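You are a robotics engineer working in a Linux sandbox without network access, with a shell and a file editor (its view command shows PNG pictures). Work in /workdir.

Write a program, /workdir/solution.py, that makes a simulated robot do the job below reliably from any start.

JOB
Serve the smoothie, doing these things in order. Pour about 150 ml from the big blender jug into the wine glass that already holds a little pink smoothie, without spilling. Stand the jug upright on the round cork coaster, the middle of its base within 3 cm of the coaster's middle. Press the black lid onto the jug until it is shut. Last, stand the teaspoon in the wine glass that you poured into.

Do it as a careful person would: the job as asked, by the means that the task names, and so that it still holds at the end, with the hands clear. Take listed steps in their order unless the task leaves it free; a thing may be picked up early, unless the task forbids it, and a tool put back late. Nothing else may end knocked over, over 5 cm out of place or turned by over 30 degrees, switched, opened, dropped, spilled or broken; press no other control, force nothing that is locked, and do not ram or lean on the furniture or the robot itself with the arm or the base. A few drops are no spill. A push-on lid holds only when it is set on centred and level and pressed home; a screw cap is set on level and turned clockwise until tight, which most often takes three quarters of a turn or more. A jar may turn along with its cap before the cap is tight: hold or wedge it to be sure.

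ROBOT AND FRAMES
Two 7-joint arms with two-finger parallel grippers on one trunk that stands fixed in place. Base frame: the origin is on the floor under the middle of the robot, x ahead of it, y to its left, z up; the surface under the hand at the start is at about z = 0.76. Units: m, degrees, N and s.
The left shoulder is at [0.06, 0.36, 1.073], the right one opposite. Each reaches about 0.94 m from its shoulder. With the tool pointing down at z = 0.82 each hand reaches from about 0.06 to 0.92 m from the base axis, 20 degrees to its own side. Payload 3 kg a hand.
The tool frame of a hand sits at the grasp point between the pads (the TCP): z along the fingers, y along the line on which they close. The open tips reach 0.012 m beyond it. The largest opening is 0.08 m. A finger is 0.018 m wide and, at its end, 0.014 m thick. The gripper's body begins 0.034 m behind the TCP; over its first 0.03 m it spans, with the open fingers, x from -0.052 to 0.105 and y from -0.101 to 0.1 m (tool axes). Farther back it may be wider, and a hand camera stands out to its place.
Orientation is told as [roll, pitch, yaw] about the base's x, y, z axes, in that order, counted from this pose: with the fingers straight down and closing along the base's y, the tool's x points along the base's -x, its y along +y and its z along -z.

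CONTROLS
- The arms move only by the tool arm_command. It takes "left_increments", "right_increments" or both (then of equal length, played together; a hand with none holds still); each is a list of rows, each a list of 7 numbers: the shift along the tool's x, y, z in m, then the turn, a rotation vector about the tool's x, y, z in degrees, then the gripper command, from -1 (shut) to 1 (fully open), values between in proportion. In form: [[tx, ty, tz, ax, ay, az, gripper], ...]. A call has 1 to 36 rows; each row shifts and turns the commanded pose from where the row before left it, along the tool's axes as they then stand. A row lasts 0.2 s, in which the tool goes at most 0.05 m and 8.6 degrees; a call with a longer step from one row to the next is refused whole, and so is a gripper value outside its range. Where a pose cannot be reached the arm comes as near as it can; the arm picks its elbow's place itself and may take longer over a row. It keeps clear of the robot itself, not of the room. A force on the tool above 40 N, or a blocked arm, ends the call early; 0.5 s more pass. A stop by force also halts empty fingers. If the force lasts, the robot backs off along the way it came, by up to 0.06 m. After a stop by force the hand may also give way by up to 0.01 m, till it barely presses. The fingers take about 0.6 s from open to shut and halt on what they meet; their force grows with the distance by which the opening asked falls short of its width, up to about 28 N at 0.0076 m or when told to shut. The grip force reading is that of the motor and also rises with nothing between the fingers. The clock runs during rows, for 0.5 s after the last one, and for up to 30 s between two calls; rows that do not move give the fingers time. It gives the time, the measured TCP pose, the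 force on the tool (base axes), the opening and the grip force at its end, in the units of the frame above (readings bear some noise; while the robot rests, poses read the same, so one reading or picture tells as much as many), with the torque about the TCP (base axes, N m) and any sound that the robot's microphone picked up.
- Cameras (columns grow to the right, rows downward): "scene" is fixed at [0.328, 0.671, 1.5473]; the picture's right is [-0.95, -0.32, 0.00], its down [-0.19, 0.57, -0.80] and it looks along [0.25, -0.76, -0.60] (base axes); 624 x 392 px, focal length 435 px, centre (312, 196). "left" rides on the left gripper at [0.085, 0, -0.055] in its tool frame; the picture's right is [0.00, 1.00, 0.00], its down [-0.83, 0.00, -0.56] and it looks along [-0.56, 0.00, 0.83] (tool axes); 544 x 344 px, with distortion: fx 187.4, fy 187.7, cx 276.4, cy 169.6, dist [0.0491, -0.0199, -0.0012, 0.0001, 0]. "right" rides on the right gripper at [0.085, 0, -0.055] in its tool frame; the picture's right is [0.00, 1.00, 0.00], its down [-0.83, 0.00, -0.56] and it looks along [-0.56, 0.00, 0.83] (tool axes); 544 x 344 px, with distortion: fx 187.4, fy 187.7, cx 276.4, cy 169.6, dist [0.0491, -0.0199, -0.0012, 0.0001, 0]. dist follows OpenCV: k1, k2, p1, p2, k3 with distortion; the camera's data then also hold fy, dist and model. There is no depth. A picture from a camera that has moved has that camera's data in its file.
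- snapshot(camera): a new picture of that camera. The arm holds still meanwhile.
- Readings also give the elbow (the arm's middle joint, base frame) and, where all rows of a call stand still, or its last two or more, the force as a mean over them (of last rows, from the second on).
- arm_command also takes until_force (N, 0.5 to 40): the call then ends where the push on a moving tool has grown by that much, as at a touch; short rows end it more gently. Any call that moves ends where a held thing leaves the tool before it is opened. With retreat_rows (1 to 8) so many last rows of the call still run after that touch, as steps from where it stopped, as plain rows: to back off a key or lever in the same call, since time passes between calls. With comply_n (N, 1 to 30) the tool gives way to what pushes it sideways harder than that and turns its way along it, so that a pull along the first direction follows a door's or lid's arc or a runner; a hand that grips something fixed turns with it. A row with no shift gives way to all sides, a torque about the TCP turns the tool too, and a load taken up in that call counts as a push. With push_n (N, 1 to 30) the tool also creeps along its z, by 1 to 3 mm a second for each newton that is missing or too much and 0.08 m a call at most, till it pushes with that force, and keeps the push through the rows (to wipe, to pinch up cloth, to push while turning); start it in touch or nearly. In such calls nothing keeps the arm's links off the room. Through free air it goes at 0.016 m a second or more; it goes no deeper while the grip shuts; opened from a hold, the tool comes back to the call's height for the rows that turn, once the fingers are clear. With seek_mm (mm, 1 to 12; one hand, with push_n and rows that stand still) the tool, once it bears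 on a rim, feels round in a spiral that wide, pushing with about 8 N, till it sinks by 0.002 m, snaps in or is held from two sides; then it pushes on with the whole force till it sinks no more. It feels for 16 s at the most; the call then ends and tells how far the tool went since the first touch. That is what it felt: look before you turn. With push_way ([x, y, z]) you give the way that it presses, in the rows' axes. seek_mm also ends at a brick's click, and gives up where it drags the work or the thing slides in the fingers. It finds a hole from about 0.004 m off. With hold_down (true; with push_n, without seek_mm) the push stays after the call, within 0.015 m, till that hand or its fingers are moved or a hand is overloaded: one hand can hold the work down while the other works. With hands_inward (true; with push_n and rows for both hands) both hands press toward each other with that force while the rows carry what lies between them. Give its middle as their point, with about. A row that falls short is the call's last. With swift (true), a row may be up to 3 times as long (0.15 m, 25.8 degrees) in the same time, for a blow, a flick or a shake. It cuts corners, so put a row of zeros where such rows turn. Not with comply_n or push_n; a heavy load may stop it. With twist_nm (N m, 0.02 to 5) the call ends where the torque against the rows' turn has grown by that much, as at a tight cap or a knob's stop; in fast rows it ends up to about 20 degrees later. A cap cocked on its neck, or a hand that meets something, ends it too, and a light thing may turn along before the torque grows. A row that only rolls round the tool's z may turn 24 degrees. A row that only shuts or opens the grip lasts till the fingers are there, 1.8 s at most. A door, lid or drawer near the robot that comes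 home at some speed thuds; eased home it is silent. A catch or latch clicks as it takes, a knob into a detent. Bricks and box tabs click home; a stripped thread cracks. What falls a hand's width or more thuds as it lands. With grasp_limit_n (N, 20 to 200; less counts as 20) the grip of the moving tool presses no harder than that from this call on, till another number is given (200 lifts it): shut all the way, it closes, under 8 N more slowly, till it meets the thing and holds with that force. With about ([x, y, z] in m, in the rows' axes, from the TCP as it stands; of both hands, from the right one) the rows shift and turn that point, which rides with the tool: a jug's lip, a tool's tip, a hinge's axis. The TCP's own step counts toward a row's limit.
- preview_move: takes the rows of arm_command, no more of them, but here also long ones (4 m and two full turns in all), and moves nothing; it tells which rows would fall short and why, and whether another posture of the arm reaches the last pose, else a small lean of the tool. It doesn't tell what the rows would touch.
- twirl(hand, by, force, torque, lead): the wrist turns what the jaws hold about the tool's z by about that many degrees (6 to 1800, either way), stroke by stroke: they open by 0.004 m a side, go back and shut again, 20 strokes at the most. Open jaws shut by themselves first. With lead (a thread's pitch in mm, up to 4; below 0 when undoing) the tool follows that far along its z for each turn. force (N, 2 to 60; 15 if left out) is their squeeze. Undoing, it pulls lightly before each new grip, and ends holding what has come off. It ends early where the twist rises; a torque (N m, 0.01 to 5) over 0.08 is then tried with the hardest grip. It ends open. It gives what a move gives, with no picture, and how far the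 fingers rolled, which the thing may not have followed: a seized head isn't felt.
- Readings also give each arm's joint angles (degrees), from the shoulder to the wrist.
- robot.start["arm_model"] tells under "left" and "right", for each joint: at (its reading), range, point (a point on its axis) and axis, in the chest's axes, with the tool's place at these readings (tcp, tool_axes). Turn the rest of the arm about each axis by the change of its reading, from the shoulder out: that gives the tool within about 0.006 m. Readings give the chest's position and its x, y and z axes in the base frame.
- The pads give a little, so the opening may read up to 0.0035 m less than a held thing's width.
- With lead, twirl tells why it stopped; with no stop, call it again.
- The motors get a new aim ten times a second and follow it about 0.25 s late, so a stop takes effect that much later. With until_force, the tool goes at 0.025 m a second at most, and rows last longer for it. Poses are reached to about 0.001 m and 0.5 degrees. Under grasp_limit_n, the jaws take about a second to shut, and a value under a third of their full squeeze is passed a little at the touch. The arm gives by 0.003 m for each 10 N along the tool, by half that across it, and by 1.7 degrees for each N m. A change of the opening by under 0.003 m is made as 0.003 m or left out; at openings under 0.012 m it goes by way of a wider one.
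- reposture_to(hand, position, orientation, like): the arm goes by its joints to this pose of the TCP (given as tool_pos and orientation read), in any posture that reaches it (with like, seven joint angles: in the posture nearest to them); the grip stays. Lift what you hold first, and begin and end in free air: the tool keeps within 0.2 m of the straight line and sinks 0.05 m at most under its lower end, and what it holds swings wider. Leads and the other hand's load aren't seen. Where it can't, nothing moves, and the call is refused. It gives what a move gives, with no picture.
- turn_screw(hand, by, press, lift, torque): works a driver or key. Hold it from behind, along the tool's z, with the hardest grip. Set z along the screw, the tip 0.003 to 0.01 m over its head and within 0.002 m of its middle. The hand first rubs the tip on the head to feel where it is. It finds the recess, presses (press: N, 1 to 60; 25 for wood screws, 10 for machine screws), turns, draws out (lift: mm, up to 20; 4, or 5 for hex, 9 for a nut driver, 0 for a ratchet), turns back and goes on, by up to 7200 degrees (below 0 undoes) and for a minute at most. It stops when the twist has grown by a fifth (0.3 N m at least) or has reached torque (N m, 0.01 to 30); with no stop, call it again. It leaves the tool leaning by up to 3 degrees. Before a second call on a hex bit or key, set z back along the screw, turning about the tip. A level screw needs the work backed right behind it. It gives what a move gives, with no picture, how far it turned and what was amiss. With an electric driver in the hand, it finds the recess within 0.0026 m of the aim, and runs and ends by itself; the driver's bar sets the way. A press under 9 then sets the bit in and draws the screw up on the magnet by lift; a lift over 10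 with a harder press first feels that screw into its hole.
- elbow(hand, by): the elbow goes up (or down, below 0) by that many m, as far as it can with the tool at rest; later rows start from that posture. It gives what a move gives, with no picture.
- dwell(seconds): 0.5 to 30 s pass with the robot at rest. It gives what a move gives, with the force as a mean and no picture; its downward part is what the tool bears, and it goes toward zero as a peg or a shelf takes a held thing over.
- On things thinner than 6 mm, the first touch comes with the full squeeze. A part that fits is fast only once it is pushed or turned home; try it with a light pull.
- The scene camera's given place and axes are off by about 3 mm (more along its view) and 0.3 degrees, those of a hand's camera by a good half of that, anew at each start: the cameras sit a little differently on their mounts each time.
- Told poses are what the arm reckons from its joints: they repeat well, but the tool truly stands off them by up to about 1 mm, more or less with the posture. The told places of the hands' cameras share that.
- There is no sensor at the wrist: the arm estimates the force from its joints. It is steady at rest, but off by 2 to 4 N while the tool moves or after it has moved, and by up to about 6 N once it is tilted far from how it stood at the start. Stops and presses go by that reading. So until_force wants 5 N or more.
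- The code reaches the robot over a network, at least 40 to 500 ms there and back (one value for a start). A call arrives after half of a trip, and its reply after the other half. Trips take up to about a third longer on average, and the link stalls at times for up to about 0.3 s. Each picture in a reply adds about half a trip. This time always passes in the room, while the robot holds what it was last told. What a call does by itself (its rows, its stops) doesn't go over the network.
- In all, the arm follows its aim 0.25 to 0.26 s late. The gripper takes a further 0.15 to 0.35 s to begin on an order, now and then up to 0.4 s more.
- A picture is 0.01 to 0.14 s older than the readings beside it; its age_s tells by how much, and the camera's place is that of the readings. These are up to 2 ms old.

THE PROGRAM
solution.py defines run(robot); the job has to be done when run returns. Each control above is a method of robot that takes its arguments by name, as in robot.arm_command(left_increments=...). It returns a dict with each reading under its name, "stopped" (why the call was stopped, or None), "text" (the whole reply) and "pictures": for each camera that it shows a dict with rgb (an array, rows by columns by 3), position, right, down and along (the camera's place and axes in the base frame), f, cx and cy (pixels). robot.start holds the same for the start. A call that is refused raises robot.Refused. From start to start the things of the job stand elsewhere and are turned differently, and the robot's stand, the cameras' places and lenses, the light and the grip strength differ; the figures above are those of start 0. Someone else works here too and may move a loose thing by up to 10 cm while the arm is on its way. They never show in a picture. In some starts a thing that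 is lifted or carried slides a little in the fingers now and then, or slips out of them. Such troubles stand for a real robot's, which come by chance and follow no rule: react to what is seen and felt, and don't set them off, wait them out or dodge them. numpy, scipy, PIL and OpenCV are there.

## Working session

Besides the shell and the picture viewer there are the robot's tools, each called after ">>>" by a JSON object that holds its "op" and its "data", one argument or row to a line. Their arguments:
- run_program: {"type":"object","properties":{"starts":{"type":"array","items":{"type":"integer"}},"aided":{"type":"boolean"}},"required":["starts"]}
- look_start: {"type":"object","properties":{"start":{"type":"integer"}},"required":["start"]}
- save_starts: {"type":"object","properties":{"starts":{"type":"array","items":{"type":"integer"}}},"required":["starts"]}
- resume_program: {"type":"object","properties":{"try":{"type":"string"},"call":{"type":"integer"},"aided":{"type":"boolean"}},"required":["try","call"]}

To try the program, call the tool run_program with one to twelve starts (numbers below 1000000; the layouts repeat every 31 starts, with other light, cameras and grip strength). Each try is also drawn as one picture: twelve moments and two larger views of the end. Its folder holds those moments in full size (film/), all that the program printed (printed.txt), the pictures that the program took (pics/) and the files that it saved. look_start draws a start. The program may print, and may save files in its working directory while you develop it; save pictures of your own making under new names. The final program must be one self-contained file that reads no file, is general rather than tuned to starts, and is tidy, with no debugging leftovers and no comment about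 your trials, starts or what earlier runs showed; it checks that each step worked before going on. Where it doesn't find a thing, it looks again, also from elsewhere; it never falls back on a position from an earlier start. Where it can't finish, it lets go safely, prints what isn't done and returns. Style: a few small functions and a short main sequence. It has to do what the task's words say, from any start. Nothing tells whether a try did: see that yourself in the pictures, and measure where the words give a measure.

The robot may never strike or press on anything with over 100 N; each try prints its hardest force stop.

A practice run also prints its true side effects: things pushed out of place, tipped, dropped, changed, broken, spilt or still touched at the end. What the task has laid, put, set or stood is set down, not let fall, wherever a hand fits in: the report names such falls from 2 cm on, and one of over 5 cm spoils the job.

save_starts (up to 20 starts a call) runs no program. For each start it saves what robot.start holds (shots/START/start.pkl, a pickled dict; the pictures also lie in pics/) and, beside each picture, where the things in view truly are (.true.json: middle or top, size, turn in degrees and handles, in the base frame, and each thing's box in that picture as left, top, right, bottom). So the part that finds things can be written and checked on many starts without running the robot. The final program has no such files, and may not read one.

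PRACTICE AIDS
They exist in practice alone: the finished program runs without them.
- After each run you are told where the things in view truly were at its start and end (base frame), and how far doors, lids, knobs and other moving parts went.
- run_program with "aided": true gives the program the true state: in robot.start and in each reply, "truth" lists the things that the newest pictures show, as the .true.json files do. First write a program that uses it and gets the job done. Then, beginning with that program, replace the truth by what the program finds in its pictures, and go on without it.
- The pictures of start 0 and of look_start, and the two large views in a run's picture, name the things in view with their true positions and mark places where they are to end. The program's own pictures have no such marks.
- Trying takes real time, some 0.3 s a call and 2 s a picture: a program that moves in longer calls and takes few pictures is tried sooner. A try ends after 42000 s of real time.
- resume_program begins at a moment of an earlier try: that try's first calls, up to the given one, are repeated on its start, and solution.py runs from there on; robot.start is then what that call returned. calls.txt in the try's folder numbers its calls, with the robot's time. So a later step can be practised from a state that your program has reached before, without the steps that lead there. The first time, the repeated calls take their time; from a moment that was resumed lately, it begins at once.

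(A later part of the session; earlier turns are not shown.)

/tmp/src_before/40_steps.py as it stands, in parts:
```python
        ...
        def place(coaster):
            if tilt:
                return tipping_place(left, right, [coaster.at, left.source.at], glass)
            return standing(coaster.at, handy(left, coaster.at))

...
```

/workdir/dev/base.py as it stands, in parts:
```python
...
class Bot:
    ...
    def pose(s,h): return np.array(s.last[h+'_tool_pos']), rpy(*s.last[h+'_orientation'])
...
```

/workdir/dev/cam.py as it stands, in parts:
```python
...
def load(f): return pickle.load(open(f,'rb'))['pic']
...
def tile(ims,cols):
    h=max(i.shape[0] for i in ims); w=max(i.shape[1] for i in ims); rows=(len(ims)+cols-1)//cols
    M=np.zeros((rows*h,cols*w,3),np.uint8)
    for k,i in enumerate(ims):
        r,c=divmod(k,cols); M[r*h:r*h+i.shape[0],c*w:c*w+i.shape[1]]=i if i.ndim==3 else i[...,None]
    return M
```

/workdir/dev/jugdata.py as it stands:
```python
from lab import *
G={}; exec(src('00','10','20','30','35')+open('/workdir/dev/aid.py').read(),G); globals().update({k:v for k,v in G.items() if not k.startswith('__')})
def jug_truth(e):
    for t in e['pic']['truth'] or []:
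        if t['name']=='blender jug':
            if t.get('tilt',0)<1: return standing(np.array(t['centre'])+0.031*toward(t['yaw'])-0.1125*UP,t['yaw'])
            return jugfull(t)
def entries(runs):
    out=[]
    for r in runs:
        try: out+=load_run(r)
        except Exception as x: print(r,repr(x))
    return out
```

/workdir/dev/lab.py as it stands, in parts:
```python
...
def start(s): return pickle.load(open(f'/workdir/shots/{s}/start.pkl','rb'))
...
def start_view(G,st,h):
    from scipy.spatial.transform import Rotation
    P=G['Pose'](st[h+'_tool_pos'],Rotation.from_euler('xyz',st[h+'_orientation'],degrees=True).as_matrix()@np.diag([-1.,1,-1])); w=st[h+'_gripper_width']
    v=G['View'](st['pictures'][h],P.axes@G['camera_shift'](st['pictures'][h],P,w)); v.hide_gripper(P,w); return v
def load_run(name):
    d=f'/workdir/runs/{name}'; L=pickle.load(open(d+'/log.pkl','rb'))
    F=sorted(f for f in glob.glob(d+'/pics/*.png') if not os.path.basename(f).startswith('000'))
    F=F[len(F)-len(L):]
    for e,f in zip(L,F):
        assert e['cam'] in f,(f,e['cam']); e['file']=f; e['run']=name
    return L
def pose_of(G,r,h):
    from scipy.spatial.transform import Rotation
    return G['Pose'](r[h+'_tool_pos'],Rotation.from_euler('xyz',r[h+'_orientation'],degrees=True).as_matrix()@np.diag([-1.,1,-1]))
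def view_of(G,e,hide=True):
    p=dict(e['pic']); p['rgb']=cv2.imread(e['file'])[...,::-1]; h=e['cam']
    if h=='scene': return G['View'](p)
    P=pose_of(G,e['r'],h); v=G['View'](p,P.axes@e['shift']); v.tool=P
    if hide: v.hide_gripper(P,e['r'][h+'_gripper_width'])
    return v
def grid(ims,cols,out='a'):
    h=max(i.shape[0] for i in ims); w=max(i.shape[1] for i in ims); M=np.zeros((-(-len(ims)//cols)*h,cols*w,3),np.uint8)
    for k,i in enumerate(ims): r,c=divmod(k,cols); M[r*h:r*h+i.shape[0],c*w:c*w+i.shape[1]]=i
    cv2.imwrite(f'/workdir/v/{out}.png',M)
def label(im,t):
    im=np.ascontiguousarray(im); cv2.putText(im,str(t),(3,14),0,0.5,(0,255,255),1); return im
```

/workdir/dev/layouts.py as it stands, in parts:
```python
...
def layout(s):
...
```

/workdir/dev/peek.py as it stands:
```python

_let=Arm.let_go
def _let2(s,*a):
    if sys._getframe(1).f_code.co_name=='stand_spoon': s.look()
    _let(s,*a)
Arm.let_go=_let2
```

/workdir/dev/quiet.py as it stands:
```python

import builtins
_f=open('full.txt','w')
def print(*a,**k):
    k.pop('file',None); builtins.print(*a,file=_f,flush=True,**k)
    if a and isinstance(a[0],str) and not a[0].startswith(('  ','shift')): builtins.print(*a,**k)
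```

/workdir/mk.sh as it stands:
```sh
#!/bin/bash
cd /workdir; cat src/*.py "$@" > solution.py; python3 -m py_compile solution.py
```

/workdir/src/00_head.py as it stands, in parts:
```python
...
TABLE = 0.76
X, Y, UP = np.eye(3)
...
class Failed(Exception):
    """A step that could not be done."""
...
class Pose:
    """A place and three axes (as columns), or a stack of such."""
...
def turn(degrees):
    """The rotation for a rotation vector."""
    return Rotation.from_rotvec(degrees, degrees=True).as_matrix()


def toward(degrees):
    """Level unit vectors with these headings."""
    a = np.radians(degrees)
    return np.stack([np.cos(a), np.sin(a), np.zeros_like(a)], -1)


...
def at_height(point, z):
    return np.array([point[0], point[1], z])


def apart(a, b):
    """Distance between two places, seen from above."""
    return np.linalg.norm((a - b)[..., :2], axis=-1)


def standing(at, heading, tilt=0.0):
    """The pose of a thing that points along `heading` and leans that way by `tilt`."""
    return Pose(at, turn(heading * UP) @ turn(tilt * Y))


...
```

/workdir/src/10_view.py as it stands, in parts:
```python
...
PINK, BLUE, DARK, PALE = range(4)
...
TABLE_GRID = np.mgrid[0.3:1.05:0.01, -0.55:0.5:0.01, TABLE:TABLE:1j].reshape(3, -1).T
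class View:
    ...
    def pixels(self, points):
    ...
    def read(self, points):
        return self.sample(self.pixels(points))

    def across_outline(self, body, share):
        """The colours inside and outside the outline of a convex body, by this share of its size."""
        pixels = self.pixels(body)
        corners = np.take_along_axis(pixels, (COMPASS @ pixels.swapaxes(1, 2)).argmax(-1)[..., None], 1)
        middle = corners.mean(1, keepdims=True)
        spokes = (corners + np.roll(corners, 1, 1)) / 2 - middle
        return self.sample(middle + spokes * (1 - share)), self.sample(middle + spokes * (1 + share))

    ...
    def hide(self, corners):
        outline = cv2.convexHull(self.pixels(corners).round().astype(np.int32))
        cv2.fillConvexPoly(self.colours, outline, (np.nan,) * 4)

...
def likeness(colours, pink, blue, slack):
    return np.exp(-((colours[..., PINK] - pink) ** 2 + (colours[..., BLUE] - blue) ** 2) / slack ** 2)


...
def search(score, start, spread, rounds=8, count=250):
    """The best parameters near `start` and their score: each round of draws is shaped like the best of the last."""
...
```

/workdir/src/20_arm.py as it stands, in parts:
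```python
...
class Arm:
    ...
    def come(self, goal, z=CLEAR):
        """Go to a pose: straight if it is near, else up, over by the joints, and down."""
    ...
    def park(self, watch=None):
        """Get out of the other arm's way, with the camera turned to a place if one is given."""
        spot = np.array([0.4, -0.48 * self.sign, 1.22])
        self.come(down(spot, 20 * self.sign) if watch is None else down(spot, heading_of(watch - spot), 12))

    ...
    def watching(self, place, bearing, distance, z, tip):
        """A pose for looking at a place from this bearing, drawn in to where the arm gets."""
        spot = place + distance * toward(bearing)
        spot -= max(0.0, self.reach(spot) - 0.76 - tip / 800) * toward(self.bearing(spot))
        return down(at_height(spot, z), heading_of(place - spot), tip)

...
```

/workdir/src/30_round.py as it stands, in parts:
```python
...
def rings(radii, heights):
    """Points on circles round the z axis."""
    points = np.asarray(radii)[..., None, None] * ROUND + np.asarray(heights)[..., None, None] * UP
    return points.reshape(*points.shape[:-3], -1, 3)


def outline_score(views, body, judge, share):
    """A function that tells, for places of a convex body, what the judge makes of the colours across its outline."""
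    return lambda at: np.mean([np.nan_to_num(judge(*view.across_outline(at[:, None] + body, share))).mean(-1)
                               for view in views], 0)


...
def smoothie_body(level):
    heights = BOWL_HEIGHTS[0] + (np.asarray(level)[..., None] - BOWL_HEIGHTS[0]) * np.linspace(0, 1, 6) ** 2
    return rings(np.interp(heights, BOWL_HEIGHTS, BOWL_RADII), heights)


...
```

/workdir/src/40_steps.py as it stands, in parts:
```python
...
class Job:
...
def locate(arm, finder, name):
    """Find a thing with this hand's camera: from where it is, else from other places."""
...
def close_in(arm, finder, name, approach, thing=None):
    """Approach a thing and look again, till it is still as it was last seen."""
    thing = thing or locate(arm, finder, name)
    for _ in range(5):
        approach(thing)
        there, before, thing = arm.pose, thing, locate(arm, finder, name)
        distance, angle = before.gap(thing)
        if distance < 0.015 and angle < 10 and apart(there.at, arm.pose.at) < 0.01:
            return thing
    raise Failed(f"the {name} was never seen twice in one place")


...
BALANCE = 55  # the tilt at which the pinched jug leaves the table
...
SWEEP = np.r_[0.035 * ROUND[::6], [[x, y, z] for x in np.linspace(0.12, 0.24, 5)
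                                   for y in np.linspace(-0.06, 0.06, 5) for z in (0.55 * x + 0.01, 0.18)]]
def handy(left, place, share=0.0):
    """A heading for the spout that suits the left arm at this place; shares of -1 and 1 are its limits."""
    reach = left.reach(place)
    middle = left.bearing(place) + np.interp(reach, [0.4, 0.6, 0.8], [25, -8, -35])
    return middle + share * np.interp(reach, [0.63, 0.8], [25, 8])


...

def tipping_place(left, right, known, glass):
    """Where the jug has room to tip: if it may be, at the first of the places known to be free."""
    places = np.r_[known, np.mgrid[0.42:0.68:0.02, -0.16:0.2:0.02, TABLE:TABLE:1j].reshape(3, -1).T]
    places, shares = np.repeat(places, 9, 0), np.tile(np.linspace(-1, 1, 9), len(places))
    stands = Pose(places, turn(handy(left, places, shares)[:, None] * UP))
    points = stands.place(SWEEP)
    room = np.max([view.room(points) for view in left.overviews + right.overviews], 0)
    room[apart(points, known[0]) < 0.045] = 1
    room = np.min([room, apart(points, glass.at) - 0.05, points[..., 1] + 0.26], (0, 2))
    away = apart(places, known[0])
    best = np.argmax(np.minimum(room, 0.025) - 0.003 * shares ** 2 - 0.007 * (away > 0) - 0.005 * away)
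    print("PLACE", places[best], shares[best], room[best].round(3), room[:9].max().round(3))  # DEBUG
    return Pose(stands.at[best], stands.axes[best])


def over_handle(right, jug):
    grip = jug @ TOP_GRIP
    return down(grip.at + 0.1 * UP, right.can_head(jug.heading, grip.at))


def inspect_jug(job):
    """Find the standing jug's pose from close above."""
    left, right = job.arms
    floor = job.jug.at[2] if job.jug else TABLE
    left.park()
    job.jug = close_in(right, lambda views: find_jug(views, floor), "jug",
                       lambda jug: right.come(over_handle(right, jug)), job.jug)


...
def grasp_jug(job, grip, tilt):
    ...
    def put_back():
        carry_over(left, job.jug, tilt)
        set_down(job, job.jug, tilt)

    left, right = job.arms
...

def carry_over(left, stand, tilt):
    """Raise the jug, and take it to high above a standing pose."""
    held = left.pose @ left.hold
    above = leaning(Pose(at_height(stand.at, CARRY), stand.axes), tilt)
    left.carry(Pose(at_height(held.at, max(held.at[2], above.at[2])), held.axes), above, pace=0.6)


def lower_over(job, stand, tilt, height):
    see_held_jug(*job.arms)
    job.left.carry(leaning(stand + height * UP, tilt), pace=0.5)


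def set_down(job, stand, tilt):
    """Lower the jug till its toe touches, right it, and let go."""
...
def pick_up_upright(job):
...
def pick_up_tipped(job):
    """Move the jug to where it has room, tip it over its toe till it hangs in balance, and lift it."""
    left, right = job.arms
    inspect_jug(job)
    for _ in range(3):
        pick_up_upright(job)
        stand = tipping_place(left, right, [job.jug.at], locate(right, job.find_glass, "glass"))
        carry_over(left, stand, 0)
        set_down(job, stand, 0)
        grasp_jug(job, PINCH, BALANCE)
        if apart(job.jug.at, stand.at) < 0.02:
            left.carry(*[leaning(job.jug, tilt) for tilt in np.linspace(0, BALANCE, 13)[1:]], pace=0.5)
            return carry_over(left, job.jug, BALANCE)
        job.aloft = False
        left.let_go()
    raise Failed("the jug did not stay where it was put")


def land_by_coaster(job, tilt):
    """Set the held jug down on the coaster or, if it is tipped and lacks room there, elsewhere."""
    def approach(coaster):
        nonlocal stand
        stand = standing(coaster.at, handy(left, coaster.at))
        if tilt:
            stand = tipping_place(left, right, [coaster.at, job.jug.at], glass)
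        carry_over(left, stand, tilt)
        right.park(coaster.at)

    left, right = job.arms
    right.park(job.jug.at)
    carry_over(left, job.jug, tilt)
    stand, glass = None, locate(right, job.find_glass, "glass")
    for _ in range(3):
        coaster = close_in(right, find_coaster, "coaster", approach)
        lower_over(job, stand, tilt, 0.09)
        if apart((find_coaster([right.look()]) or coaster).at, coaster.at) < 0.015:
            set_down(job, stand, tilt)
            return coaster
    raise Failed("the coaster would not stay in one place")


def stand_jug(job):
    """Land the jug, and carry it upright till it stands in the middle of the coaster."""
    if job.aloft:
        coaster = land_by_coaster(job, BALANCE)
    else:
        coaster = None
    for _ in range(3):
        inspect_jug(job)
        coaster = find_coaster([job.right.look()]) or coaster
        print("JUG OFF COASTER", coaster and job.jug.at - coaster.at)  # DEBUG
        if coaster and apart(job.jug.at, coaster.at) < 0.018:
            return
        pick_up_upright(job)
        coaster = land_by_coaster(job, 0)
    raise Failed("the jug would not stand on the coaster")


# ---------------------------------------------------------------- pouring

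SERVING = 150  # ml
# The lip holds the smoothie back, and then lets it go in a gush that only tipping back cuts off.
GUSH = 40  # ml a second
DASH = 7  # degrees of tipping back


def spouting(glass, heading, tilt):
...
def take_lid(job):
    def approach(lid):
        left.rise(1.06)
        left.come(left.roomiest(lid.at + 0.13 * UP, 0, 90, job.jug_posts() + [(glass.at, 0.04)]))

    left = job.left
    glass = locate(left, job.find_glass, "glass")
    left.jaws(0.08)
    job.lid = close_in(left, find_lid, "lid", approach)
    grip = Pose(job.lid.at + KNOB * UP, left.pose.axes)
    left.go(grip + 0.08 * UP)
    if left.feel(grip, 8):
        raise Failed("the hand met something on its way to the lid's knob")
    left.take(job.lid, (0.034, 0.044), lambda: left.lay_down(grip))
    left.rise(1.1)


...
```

```bash
cd /workdir && python3 - <<'E'
def sub(f,a,b):
    s=open(f).read(); assert s.count(a)==1,(f,a,s.count(a)); open(f,'w').write(s.replace(a,b))
def cut(f,a,b,new):
    s=open(f).read(); i=s.index(a); j=s.index(b,i); open(f,'w').write(s[:i]+new+s[j:])
S='src/40_steps.py'
sub(S,'''        if distance < 0.015 and angle < 10 and apart(there.at, arm.pose.at) < 0.01:
            return thing
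''','''        if distance < 0.015 and angle < 10:
            if apart(there.at, arm.pose.at) > 0.01:
                approach(thing)
            return thing
''')
cut(S,'def tipping_place','def over_handle','''def tipping_place(job, glass):
    """A standing pose where the jug has room to tip: if it may be, the place it was lifted from."""
    left, right = job.arms
    places = np.r_[[job.jug.at], np.mgrid[0.42:0.68:0.02, -0.16:0.2:0.02, TABLE:TABLE:1j].reshape(3, -1).T]
    places, shares = np.repeat(places, 9, 0), np.tile(np.linspace(-1, 1, 9), len(places))
    stands = Pose(places, turn(handy(left, places, shares)[:, None] * UP))
    points = stands.place(SWEEP)
    room = np.max([view.room(points) for view in left.overviews + right.overviews], 0)
    room[apart(points, job.jug.at) < 0.045] = 1
    room = np.min([room, apart(points, glass.at) - 0.05, points[..., 1] + 0.26], (0, 2))
    away = apart(places, job.jug.at)
    best = np.argmax(np.minimum(room, 0.025) - 0.003 * shares ** 2 - 0.007 * (away > 0) - 0.005 * away)
    print("PLACE", places[best], shares[best], room[best].round(3), room[:9].max().round(3))  # DEBUG
    return Pose(stands.at[best], stands.axes[best])


''')
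sub(S,'''        carry_over(left, job.jug, tilt)
        set_down(job, job.jug, tilt)
''','''        carry_over(job, job.jug, tilt)
        set_down(job, job.jug, tilt)
''')
sub(S,'''def carry_over(left, stand, tilt):
    """Raise the jug, and take it to high above a standing pose."""
    held''','''def carry_over(job, stand, tilt):
    """Raise the jug, and take it to high above a standing pose."""
    left, right = job.arms
    right.park(stand.at)
    held''')
sub(S,'''    left, right = job.arms
    right.park(stand.at)
    if (left.pose @ left.hold).at[2] > TABLE + 0.18:
        lower_over(job, stand, tilt, 0.09)
''','''    left = job.left
    if (left.pose @ left.hold).at[2] > TABLE + 0.18:
        lower_over(job, stand, tilt, 0.1)
''')
sub(S,'''        stand = tipping_place(left, right, [job.jug.at], locate(right, job.find_glass, "glass"))
        carry_over(left, stand, 0)
''','''        stand = tipping_place(job, locate(right, job.find_glass, "glass"))
        carry_over(job, stand, 0)
''')
sub(S,'return carry_over(left, job.jug, BALANCE)','return carry_over(job, job.jug, BALANCE)')
cut(S,'def land_by_coaster','# ---------------------------------------------------------------- pouring','''def stand_jug(job):
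    """Right the jug on the bare table, as that would drag the coaster, and carry it there upright."""
    def stand_on(coaster):
        return standing(coaster.at, handy(left, coaster.at))

    def approach(coaster):
        carry_over(job, stand_on(coaster), 0)
        right.come(right.watching(coaster.at, stand_on(coaster).heading - 45, 0.3, 1.13, 20))
        lower_over(job, stand_on(coaster), 0, 0.1)

    left, right = job.arms
    if job.aloft:
        left.put_back()
    for _ in range(3):
        pick_up_upright(job)
        coaster = close_in(right, find_coaster, "coaster", approach)
        set_down(job, stand_on(coaster), 0)
        inspect_jug(job)
        print("JUG OFF COASTER", job.jug.at - coaster.at)  # DEBUG
        if apart(job.jug.at, coaster.at) < 0.018:
            return
    raise Failed("the jug would not stand on the coaster")


''')
E
./mk.sh dev/log.py dev/quiet.py dev/peek.py
```

```text
(no output)
```

>>> {"op": "run_program", "data": {
  "starts": [42,50,52,59],
  "aided": true
}}

```text
start 42: the program ran to its end; ended at 308 s after 201 calls; force stops 0; side effects: none; picture: runs/040_start42/film.png
truly, at the start (base frame, m): blender jug middle [0.636, 0.045, 0.873], turned 90.0 degrees; wine glass middle [0.858, 0.114, 0.86], turned 79.0 degrees; coaster middle [0.456, 0.09, 0.763], turned -115.0 degrees; teaspoon middle [0.488, -0.084, 0.767], turned 111.0 degrees; wine glass middle [0.725, -0.195, 0.86], turned -90.0 degrees
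truly, at the end (base frame, m): blender jug middle [0.428, 0.104, 0.879], turned -20.0 degrees; wine glass middle [0.858, 0.114, 0.86], turned 79.0 degrees; coaster middle [0.452, 0.09, 0.763], turned -116.0 degrees; teaspoon middle [0.488, -0.084, 0.767], turned 111.0 degrees
PLACE [0.56 0.08 0.76] -0.75 0.024 0.006
POUR tilt 60.7 missing 150 miss [ 1. -3. -1.]
POUR tilt 64.5 missing 101 miss [-1. -1. -5.]
POUR tilt 68.5 missing 19 miss [-1. -2. -5.]
POUR tilt 69.0 missing 7 miss [-2.  3. -5.]
JUG OFF COASTER [0.0027 0.0039 0.    ]
Trouble: the glass was not found.
Trouble: the glass was not found.
Trouble: the glass was not found.
Not done: pressing the lid on; standing the spoon in the glass.

start 50: the program ran to its end; ended at 381 s after 236 calls; force stops 0; side effects: none; picture: runs/040_start50/film.png
truly, at the start (base frame, m): blender jug middle [0.639, -0.088, 0.873], turned 90.0 degrees; wine glass middle [0.85, 0.094, 0.86], turned 98.0 degrees; coaster middle [0.489, 0.085, 0.763], turned -90.0 degrees; teaspoon middle [0.476, -0.343, 0.767], turned -35.0 degrees; wine glass middle [0.725, -0.245, 0.86], turned -90.0 degrees
truly, at the end (base frame, m): blender jug middle [0.465, 0.1, 0.879], turned -24.0 degrees; wine glass middle [0.85, 0.094, 0.86], turned 98.0 degrees; coaster middle [0.491, 0.085, 0.763], turned -90.0 degrees; teaspoon middle [0.835, 0.097, 0.923], turned -5.0 degrees
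truly, parts that move: blender speed dial turns from 0 (shut) to 90 (open) degrees: 0 at the start, 0 to 0 on the way, 0 at the end
PLACE [ 0.46 -0.02  0.76] 0.0 0.026 0.0
POUR tilt 59.9 missing 150 miss [-2. -4.  1.]
POUR tilt 63.5 missing 110 miss [ 1.  0. -4.]
POUR tilt 67.3 missing 40 miss [-0.  2. -6.]
POUR tilt 68.8 missing 22 miss [ 3.  8. -6.]
POUR tilt 68.9 missing 14 miss [ 2. 10. -5.]
POUR tilt 71.0 missing 3 miss [ 1.  3. -3.]
JUG OFF COASTER [-0.0006  0.      0.    ]
LID hold [-0.0001 -0.0003  0.0346]
LID sunk 0.0104 [ 0.0015 -0.0015 -0.0135] snap
SPOON skew 5 [array([ 0.62 , -0.502,  0.76 ])]
REFUSED 219 reposture_to it found no way there; nothing moved 
REFUSED 220 reposture_to it found no way there; nothing moved 
The smoothie is served.

start 52: the program ran to its end; ended at 536 s after 335 calls; force stops 0; side effects: none; picture: runs/040_start52/film.png
truly, at the start (base frame, m): blender jug middle [0.62, -0.081, 0.873], turned 90.0 degrees; wine glass middle [0.919, 0.254, 0.86], turned 26.0 degrees; coaster middle [0.646, 0.132, 0.763], turned 166.0 degrees; teaspoon middle [0.559, -0.289, 0.767], turned 69.0 degrees; wine glass middle [0.725, -0.245, 0.86], turned -90.0 degrees
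truly, at the end (base frame, m): blender jug middle [0.452, 0.009, 0.873], turned -41.0 degrees; wine glass middle [0.919, 0.254, 0.86], turned 26.0 degrees; coaster middle [0.646, 0.132, 0.763], turned 166.0 degrees; teaspoon middle [0.559, -0.289, 0.767], turned 69.0 degrees
PLACE [ 0.48 -0.02  0.76] 0.0 0.029 0.0
Trouble: the glass was not found.
PLACE [ 0.4773 -0.0165  0.76  ] 0.0 0.032 0.032
Trouble: too little came out of the jug.
PLACE [ 0.4765 -0.0121  0.76  ] 0.0 0.03 0.03
Trouble: too little came out of the jug.
Not done: pouring 150 ml into the glass; standing the jug on the coaster; pressing the lid on; standing the spoon in the glass.

start 59: the program ran to its end; ended at 573 s after 328 calls; force stops 0; side effects: none; picture: runs/040_start59/film.png
truly, at the start (base frame, m): blender jug middle [0.637, -0.017, 0.873], turned 90.0 degrees; wine glass middle [0.781, 0.138, 0.86], turned 1.0 degrees; coaster middle [0.461, -0.028, 0.763], turned -119.0 degrees; teaspoon middle [0.508, -0.346, 0.767], turned -175.0 degrees; wine glass middle [0.725, -0.245, 0.86], turned -90.0 degrees
truly, at the end (base frame, m): blender jug middle [0.446, -0.003, 0.879], turned -43.0 degrees; wine glass middle [0.781, 0.138, 0.86], turned 1.0 degrees; coaster middle [0.464, -0.03, 0.763], turned -119.0 degrees; teaspoon middle [0.767, 0.14, 0.923], turned -20.0 degrees
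truly, parts that move: blender speed dial turns from 0 (shut) to 90 (open) degrees: 0 at the start, 0 to 0 on the way, 0 at the end; blender pulse button slides from 0 (shut) to 3 (open) mm: -0 at the start, -0 to -0 on the way, -0 at the end
PLACE [0.64 0.06 0.76] -0.5 0.012 0.003
POUR tilt 59.6 missing 150 miss [-3. -7. -1.]
POUR tilt 64.5 missing 122 miss [ 2. -1. -3.]
POUR tilt 68.0 missing 57 miss [-1.  0. -6.]
POUR tilt 69.6 missing 21 miss [-2.  0. -5.]
POUR tilt 71.2 missing 9 miss [-1.  0. -3.]
JUG OFF COASTER [0.0041 0.0065 0.    ]
LID hold [-0.0029  0.0001  0.0363]
LID sunk 0.0123 [ 0.0024 -0.0011 -0.0121] 
LID sunk 0.0118 [ 0.0016 -0.0013 -0.012 ] 
LID sunk -0.0022 [0.0002 0.0002 0.0022] 
LID sunk -0.0030 [-0.0002  0.0002  0.003 ] 
LID sunk -0.0026 [-0.0001  0.0002  0.0026] 
LID sunk -0.0009 [ 0.0004 -0.001   0.0009] 
LID sunk 0.0032 [ 0.0007  0.0001 -0.0032] 
LID sunk 0.0105 [ 0.0012 -0.0022 -0.0116] 
LID sunk -0.0025 [ 0.0002 -0.0005  0.0025] 
LID sunk -0.0027 [-0.      0.0002  0.0027] 
LID sunk -0.0026 [ 0.0007 -0.      0.0026] 
LID sunk -0.0026 [-0.0001 -0.0004  0.0026] 
LID sunk -0.0025 [0.0003 0.0006 0.0025] 
LID sunk -0.0024 [ 0.0003 -0.0005  0.0024] 
LID sunk -0.0023 [-0.0005 -0.0004  0.0023] 
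LID sunk -0.0017 [ 0.0002 -0.0003  0.0017] 
LID sunk -0.0016 [0.0001 0.     0.0016] 
LID sunk 0.0026 [-0.0002  0.0008 -0.0026] 
LID sunk 0.0032 [ 0.0001 -0.0003 -0.0032] 
Trouble: the lid did not snap shut.
LID hold [-0.0035 -0.0002  0.0348]
LID sunk 0.0031 [ 0.0004 -0.0002 -0.0031] 
LID sunk 0.0090 [ 0.0016 -0.0015 -0.0137] 
LID sunk -0.0004 [0.0004 0.     0.0004] 
LID sunk -0.0002 [0.0005 0.0006 0.0002] 
LID sunk -0.0002 [-0.0001  0.0007  0.0002] 
LID sunk -0.0002 [ 0.0004 -0.0005  0.0002] 
LID sunk 0.0120 [ 0.0022 -0.0019 -0.0132] snap
SPOON skew -2 [array([ 0.619, -0.502,  0.76 ])]
The smoothie is served.
```

```bash
cd /workdir; grep -n -E "find_glass|measure_glass|Trouble" runs/040_start42/full.txt | tail -22 | cut -c1-120; echo; grep -n -E "find_glass|measure_glass|Trouble" runs/040_start52/full.txt | cut -c1-120
```

```text
77:      measure_glass fit 0.32  [0.858 0.114 0.76 ] 0
80:      measure_glass fit 0.39  [0.858 0.114 0.76 ] 0
83:      measure_glass fit 0.43  [0.858 0.114 0.76 ] 0
86:      measure_glass fit 0.44  [0.858 0.113 0.76 ] 0
133:      find_glass fit 0.08 NO [ 0.639 -0.203  0.76 ] 0
135:      find_glass fit 0.21 NO [0.86  0.116 0.76 ] 0
137:      find_glass fit 0.21 NO [0.853 0.113 0.76 ] 0
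139:      find_glass fit 0.12 NO [0.804 0.154 0.76 ] 0
141:      find_glass fit 0.30 NO [0.856 0.117 0.76 ] 0
142:Trouble: the glass was not found.
149:      find_glass fit 0.08 NO [ 0.639 -0.203  0.76 ] 0
151:      find_glass fit 0.25 NO [0.859 0.114 0.76 ] 0
153:      find_glass fit 0.24 NO [0.858 0.116 0.76 ] 0
155:      find_glass fit 0.12 NO [0.797 0.157 0.76 ] 0
157:      find_glass fit 0.30 NO [0.858 0.116 0.76 ] 0
158:Trouble: the glass was not found.
165:      find_glass fit 0.05 NO [ 0.641 -0.204  0.76 ] 0
167:      find_glass fit 0.21 NO [0.859 0.116 0.76 ] 0
169:      find_glass fit 0.29 NO [0.855 0.117 0.76 ] 0
171:      find_glass fit 0.15 NO [0.863 0.114 0.76 ] 0
173:      find_glass fit 0.31 NO [0.859 0.116 0.76 ] 0
174:Trouble: the glass was not found.

40:      find_glass fit 0.17 NO [0.916 0.251 0.76 ] 0
42:      find_glass fit -0.28 NO [ 0.847 -0.193  0.76 ] 0
44:      find_glass fit 0.37  [0.918 0.254 0.76 ] 0
64:      find_glass fit 0.11 NO [ 0.838 -0.236  0.76 ] 0
66:      find_glass fit -0.11 NO [ 0.859 -0.186  0.76 ] 0
68:      find_glass fit 0.32 NO [0.917 0.251 0.76 ] 0
70:      find_glass fit 0.24 NO [ 0.809 -0.229  0.76 ] 0
72:      find_glass fit 0.26 NO [0.912 0.252 0.76 ] 0
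73:Trouble: the glass was not found.
103:      find_glass fit 0.21 NO [ 0.837 -0.232  0.76 ] 0
105:      find_glass fit -0.08 NO [ 0.858 -0.187  0.76 ] 0
107:      find_glass fit 0.45  [0.916 0.254 0.76 ] 0
125:      find_glass fit 0.09 NO [ 0.84  -0.234  0.76 ] 0
127:      find_glass fit -0.09 NO [ 0.858 -0.188  0.76 ] 0
129:      find_glass fit 0.39  [0.918 0.253 0.76 ] 0
134:      find_glass fit 0.69  [0.918 0.254 0.76 ] 0
137:      measure_glass fit 0.23 NO [0.919 0.254 0.76 ] 0
139:      find_glass fit 0.71  [0.92  0.255 0.76 ] 0
145:      find_glass fit 0.69  [0.919 0.255 0.76 ] 0
148:      measure_glass fit 0.24 NO [0.919 0.253 0.76 ] 0
150:      find_glass fit 0.69  [0.92  0.255 0.76 ] 0
156:      find_glass fit 0.70  [0.92  0.256 0.76 ] 0
159:      measure_glass fit 0.25 NO [0.919 0.254 0.76 ] 0
161:Trouble: too little came out of the jug.
193:      find_glass fit 0.11 NO [ 0.839 -0.235  0.76 ] 0
195:      find_glass fit -0.10 NO [ 0.859 -0.186  0.76 ] 0
197:      find_glass fit 0.43  [0.917 0.254 0.76 ] 0
215:      find_glass fit 0.20 NO [ 0.837 -0.234  0.76 ] 0
217:      find_glass fit -0.05 NO [ 0.857 -0.186  0.76 ] 0
219:      find_glass fit 0.38  [0.916 0.254 0.76 ] 0
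224:      find_glass fit 0.69  [0.92  0.255 0.76 ] 0
227:      measure_glass fit 0.25 NO [0.919 0.253 0.76 ] 0
229:      find_glass fit 0.68  [0.919 0.255 0.76 ] 0
235:      find_glass fit 0.70  [0.92  0.255 0.76 ] 0
238:      measure_glass fit 0.25 NO [0.918 0.253 0.76 ] 0
240:      find_glass fit 0.69  [0.919 0.255 0.76 ] 0
246:      find_glass fit 0.67  [0.92  0.255 0.76 ] 0
249:      measure_glass fit 0.23 NO [0.919 0.254 0.76 ] 0
251:Trouble: too little came out of the jug.
```

```bash
cd /workdir/dev; cat > g0.py <<'E'
from jugdata import *
def crop(e,at,r=0.09,size=180):
    v=view_of(G,e,False); u=v.pixels(at[None])[0]; d=np.linalg.norm(at-v.eye); k=r/d*190*1.3
    M=np.array([[size/2/k,0,size/2-u[0]*size/2/k],[0,size/2/k,size/2-u[1]*size/2/k]])
    return cv2.warpAffine(cv2.imread(e['file']),M,(size,size),flags=cv2.INTER_CUBIC)
if __name__=='__main__':
  ims=[]
  for run,lo,hi in (('040_start42',78,150),('040_start52',40,75),('040_start52',125,160)):
    g=np.array(layout(int(run.split('start')[1])%31)['wine glass']['centre'])+0.03*UP
    for e in load_run(run):
        if lo<=e['n']<=hi and ('locate' in e['where'] or 'dashes' in e['where']) and not('dashes' in e['where'] and e['cam']=='left') and 'jug>close' not in e['where']:
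            ims.append(label(crop(e,g),'%s %d %s'%(run[-2:],e['n'],e['cam'][0])))
  grid(ims[:32],8)
E
OMP_NUM_THREADS=1 python3 g0.py
```

```text
(no output)
```

View /workdir/v/a.png

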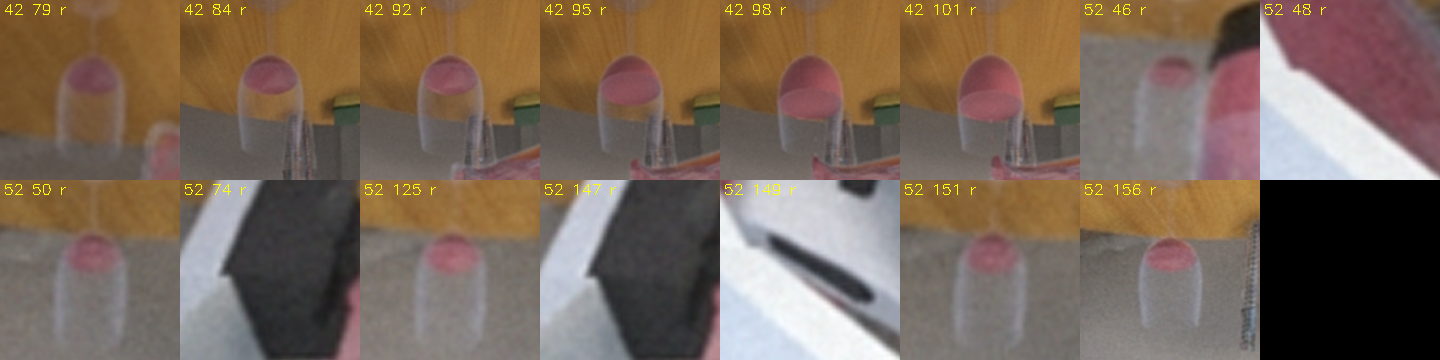

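```bash
cd /workdir/dev; cat > g1.py <<'E'
from g0 import *
ims=[]
for run in ('040_start42','039_start33','040_start59'):
    g=np.array(layout(int(run.split('start')[1])%31)['wine glass']['centre'])+0.03*UP
    k=0
    for e in load_run(run):
        if e['cam']=='left' and e['where'].endswith(('take_lid>locate','stand_spoon>locate')) and k<8:
            v=view_of(G,e); c=v.read(g[None,None])[0,0]; k+=1
            ims.append(label(crop(e,g),'%s %d %.2f %.2f'%(run[-2:],e['n'],c[0],c[1])))
grid(ims,8)
E
OMP_NUM_THREADS=1 python3 g1.py
```

```text
(no output)
```

View /workdir/v/a.png

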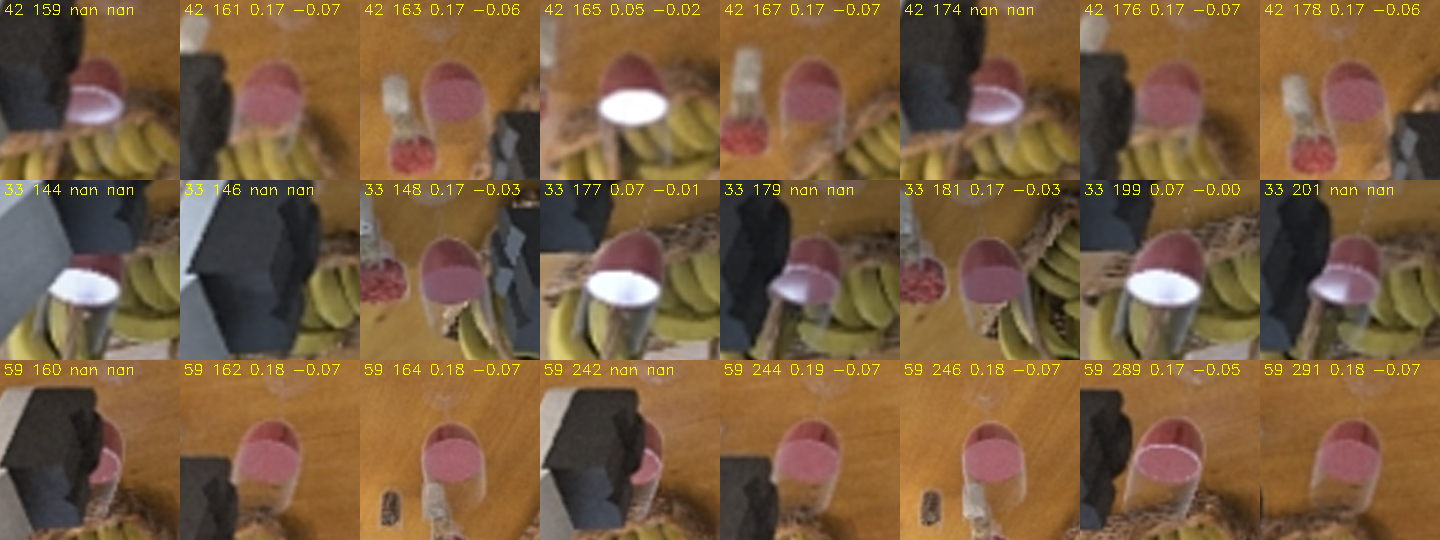

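```bash
cd /workdir/dev; cat > gdata.py <<'E'
from jugdata import *
def collect():
    D=[]
    for run in sorted(os.listdir('/workdir/runs')):
        if int(run[:3])<27 or not os.path.exists(f'/workdir/runs/{run}/log.pkl'): continue
        try: L=load_run(run)
        except Exception as x: print(run,x); continue
        g=at_height(layout(int(run.split('start')[1])%31)['wine glass']['centre'],TABLE)
        pours=[e['n'] for e in L if 'dashes' in e['where']]; J=None; seen=set()
        if run=='040_start52': pours=[]
        for e in L:
            if e['cam']=='scene' or e['shift'] is None: continue
            J=jug_truth(e) or J
            for t in e['pic']['truth'] or []:
                if t['name']=='wine glass' and not(t['yaw']==-90 and t['centre'][1]<-0.15): g=at_height(t['centre'],TABLE)
            if J is None or (pours and pours[0]<=e['n']<=pours[-1]) or run[:3] in('028','029'): continue
            P=pose_of(G,e['r'],e['cam'])
            if P.at[2]<1.08 or any(k in e['where'] for k in('see_held','grasp_jug')): continue
            key=(e['cam'],tuple((P.at*50).round()),round(P.heading/10),bool(pours and e['n']>pours[-1]))
            if key in seen: continue
            seen.add(key)
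            D.append(dict(e=e,g=g,J=(J.at,J.axes),level=0.158 if pours and e['n']>pours[-1] else 0.116))
    return D
def gview(d):
    v=view_of(G,d['e']); v.hide(Pose(*d['J']).place(rings([0.055,0.075],[0.0,0.225]))); return v
if __name__=='__main__':
    D=collect(); pickle.dump(D,open('/workdir/dev/gdata.pkl','wb')); print(len(D),sum(d['level']>0.12 for d in D))
    R=[]
    for d in D:
        v=gview(d); i,o=v.across_outline(d['g'][None,None]+smoothie_body(d['level']),0.3)
        if np.isnan(i).mean()<0.2 and np.nanmedian(i[0,:,0])>0.08: R.append([d['level'],*np.nanpercentile(i[0,:,0],[15,50,85]),*np.nanpercentile(i[0,:,1],[15,50,85])])
    R=np.array(R)
    for lv in(0.116,0.158):
        print(lv,(R[:,0]==lv).sum()); print(np.percentile(R[R[:,0]==lv,1:],[2,10,50,90,98],axis=0).round(3))
E
OMP_NUM_THREADS=1 python3 gdata.py; ls ../shots | wc -l
```

```text
228 65
0.116 96
[[ 0.103  0.119  0.131 -0.104 -0.088 -0.067]
 [ 0.113  0.132  0.147 -0.082 -0.062 -0.054]
 [ 0.138  0.157  0.175 -0.052 -0.037 -0.026]
 [ 0.154  0.174  0.196 -0.033 -0.021 -0.012]
 [ 0.159  0.195  0.224 -0.021 -0.014 -0.005]]
0.158 32
[[ 0.066  0.126  0.178 -0.127 -0.095 -0.069]
 [ 0.099  0.141  0.182 -0.12  -0.083 -0.062]
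 [ 0.133  0.151  0.194 -0.086 -0.057 -0.033]
 [ 0.154  0.169  0.214 -0.066 -0.027 -0.018]
 [ 0.17   0.187  0.232 -0.051 -0.015 -0.007]]
40
```

```bash
cd /workdir/dev; cat > g2.py <<'E'
from gdata import *
D=pickle.load(open('gdata.pkl','rb')); C=[]
def cands(v,g,level,tag):
    body=smoothie_body(level)
    def loose(i,o): return np.tanh((i-o)[...,PINK]/0.1)*(i[...,PINK]>0.08)
    s=outline_score([v],body,loose,0.25)(TABLE_GRID); out=[]
    for k in range(4):
        j=s.argmax(); at=search(outline_score([v],body,pink_edge,0.07),TABLE_GRID[j],[0.01,0.01,0],count=100)[0]
        if s[j]<0.05: break
        s[apart(TABLE_GRID,TABLE_GRID[j])<0.04]=-9
        out.append(dict(tag=tag,level=level,at=at,err=apart(at,g),S={sh:[a[0] for a in v.across_outline(at[None,None]+body,sh)] for sh in(0.15,0.2,0.25,0.3,0.4,0.6)},dist=np.linalg.norm(at+0.11*UP-v.eye)))
    return out
for d in D:
    for lv in {d['level']}: C+=cands(gview(d),d['g'],lv,(d['e']['run'],d['e']['n']))
for s in sorted(map(int,os.listdir('/workdir/shots'))):
    st=start(s); L=layout(s%31); t=L['blender jug']; J=standing(np.array(t['centre'])+0.031*toward(t['yaw'])-0.1125*UP,t['yaw'])
    for h in('left','right'):
        v=start_view(G,st,h); v.hide(J.place(rings([0.055,0.075],[0.0,0.225])))
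        C+=cands(v,at_height(L['wine glass']['centre'],TABLE),0.116,(s,h))
pickle.dump(C,open('gc.pkl','wb')); print(len(C))
E
OMP_NUM_THREADS=1 timeout 550 python3 g2.py; cat > g3.py <<'E'
from gdata import *
C=pickle.load(open('gc.pkl','rb'))
T=[c for c in C if c['err']<0.02 and np.isnan(c['S'][0.25][1]).mean()<0.25]; F=[c for c in C if c['err']>0.04]
def test(name,f,sh):
    sc=lambda c: np.nan_to_num(f(*c['S'][sh])).mean()
    out=name+' %.2f'%sh
    for lv in(0.116,0.158):
        t=np.array([sc(c) for c in T if c['level']==lv]); x=np.array([sc(c) for c in F if c['level']==lv])
        out+=' | %d true %s false %s'%(len(t),np.percentile(t,[2,10,25,50]).round(2),np.sort(x)[::-1][[0,2,9]].round(2))
    print(out); return sc
if __name__=='__main__':
  for sh in(0.15,0.25,0.3):
    test('old',lambda i,o: likeness(i,0.18,-0.035,0.08)*(o[...,PINK]<0.08)-(o[...,PINK]>0.12),sh)
    test('l2 ',lambda i,o: likeness(i,0.17,-0.05,0.1)*(o[...,PINK]<0.08)-(o[...,PINK]>0.12),sh)
    test('box',lambda i,o: ((i[...,PINK]>0.1)&(i[...,PINK]/3+i[...,BLUE]>-0.06))*(o[...,PINK]<0.08)*1.-(o[...,PINK]>0.12),sh)
    test('bg ',lambda i,o: ((i[...,PINK]>0.09)&(i[...,PINK]/2+i[...,BLUE]>-0.0))*(o[...,PINK]<0.08)*1.-(o[...,PINK]>0.12),sh)
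    test('bg2',lambda i,o: ((i[...,PINK]>0.09)&(i[...,PINK]/2+i[...,BLUE]>-0.02))*(o[...,PINK]<0.08)*1.-(o[...,PINK]>0.12),sh)
  for nm,S in(('T',T),('F',[c for c in F if np.nanmean(c['S'][0.3][0][:,PINK]>0.1)>0.4])):
    m=np.array([np.nanmedian(c['S'][0.4][0],0) for c in S]); print(nm,len(m)); print(np.percentile(np.c_[m,m[:,0]/2+m[:,1]],[1,5,25,50,75,95,99],axis=0).round(3))
E
OMP_NUM_THREADS=1 python3 g3.py 2>&1 | grep -v -i warn
```

```text
1200
old 0.15 | 187 true [-0.02  0.27  0.54  0.69] false [0.31 0.29 0.24] | 56 true [0.14 0.23 0.29 0.39] false [0.29 0.27 0.25]
l2  0.15 | 187 true [0.13 0.43 0.71 0.82] false [0.5  0.48 0.4 ] | 56 true [0.34 0.45 0.51 0.63] false [0.41 0.39 0.38]
box 0.15 | 187 true [0.13 0.41 0.83 1.  ] false [0.58 0.56 0.5 ] | 56 true [0.12 0.32 0.41 0.64] false [0.47 0.44 0.39]
bg  0.15 | 187 true [-0.15  0.09  0.67  0.94] false [0.56 0.5  0.39] | 56 true [0.   0.04 0.27 0.43] false [0.39 0.33 0.31]
bg2 0.15 | 187 true [-0.08  0.39  0.86  1.  ] false [0.67 0.61 0.5 ] | 56 true [0.03 0.28 0.42 0.54] false [0.44 0.42 0.39]
old 0.25 | 187 true [0.21 0.48 0.72 0.85] false [0.48 0.42 0.35] | 56 true [0.26 0.41 0.53 0.63] false [0.33 0.32 0.3 ]
l2  0.25 | 187 true [0.34 0.63 0.82 0.9 ] false [0.66 0.61 0.52] | 56 true [0.44 0.59 0.73 0.81] false [0.49 0.46 0.41]
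box 0.25 | 187 true [0.37 0.71 1.   1.  ] false [0.83 0.72 0.67] | 56 true [0.42 0.58 0.69 1.  ] false [0.56 0.56 0.47]
bg  0.25 | 187 true [0.12 0.44 0.88 1.  ] false [0.64 0.56 0.53] | 56 true [0.05 0.33 0.5  0.72] false [0.42 0.42 0.33]
bg2 0.25 | 187 true [0.33 0.74 1.   1.  ] false [0.69 0.69 0.64] | 56 true [0.34 0.5  0.62 0.86] false [0.56 0.47 0.42]
old 0.30 | 187 true [0.27 0.54 0.75 0.88] false [0.62 0.46 0.42] | 56 true [0.28 0.46 0.61 0.7 ] false [0.4  0.35 0.31]
l2  0.30 | 187 true [0.38 0.64 0.84 0.91] false [0.76 0.66 0.56] | 56 true [0.44 0.63 0.78 0.84] false [0.51 0.5  0.44]
box 0.30 | 187 true [0.44 0.75 1.   1.  ] false [0.92 0.86 0.75] | 56 true [0.44 0.61 0.74 1.  ] false [0.61 0.58 0.5 ]
bg  0.30 | 187 true [0.24 0.6  1.   1.  ] false [0.83 0.64 0.58] | 56 true [0.13 0.46 0.56 0.79] false [0.44 0.42 0.36]
bg2 0.30 | 187 true [0.44 0.77 1.   1.  ] false [0.83 0.78 0.69] | 56 true [0.39 0.56 0.69 1.  ] false [0.61 0.58 0.5 ]
T 243
[[ 0.067 -0.078 -1.261  4.479  0.004]
 [ 0.146 -0.068 -1.218  4.575  0.014]
 [ 0.162 -0.052 -1.194  4.701  0.034]
 [ 0.17  -0.036 -1.178  4.807  0.047]
 [ 0.176 -0.028 -1.16   4.881  0.056]
 [ 0.19  -0.014 -1.134  5.01   0.073]
 [ 0.214 -0.    -1.115  5.293  0.083]]
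F 722
[[ 0.007 -0.172 -1.26   4.028 -0.129]
 [ 0.02  -0.16  -1.235  4.131 -0.052]
 [ 0.108 -0.134 -1.184  4.362 -0.027]
 [ 0.19  -0.112 -1.154  4.522 -0.015]
 [ 0.223 -0.076 -1.126  4.695  0.   ]
 [ 0.295 -0.015 -1.087  5.075  0.017]
 [ 0.317  0.001 -1.064  5.229  0.04 ]]
```

```bash
cd /workdir/dev; cat > g4.py <<'E'
from g3 import *
from g0 import crop
D={(d['e']['run'],d['e']['n']):d for d in pickle.load(open('gdata.pkl','rb'))}
def show(cs,sc,size=120):
    ims=[]
    for c in cs:
        if c['tag'] in D: v=gview(D[c['tag']])
        else: v=start_view(G,start(c['tag'][0]),c['tag'][1])
        at=c['at']+0.115*UP; u=v.pixels(at[None])[0]; k=0.08/np.linalg.norm(at-v.eye)*190*1.3
        M=np.array([[size/2/k,0,size/2-u[0]*size/2/k],[0,size/2/k,size/2-u[1]*size/2/k]])
        im=cv2.warpAffine(np.ascontiguousarray(v.picture['rgb'][...,::-1]),M,(size,size),flags=cv2.INTER_CUBIC)
        for p in v.pixels(c['at']+smoothie_body(c['level']))[-36::3]: cv2.circle(im,tuple((M@[*p,1]).astype(int).tolist()),0,(0,255,0))
        ims.append(label(im,'%.2f %s'%(sc(c),str(c['tag'][0])[-2:])))
    return ims
if __name__=='__main__':
    sc=test('l2 ',lambda i,o: likeness(i,0.17,-0.05,0.1)*(o[...,PINK]<0.08)-(o[...,PINK]>0.12),0.25)
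    grid(show(sorted(F,key=sc)[::-1][:24],sc)+show(sorted(T,key=sc)[:24],sc),12)
E
OMP_NUM_THREADS=1 python3 g4.py 2>&1 | grep -v -i warn
```

```text
l2  0.25 | 187 true [0.34 0.63 0.82 0.9 ] false [0.66 0.61 0.52] | 56 true [0.44 0.59 0.73 0.81] false [0.49 0.46 0.41]
```

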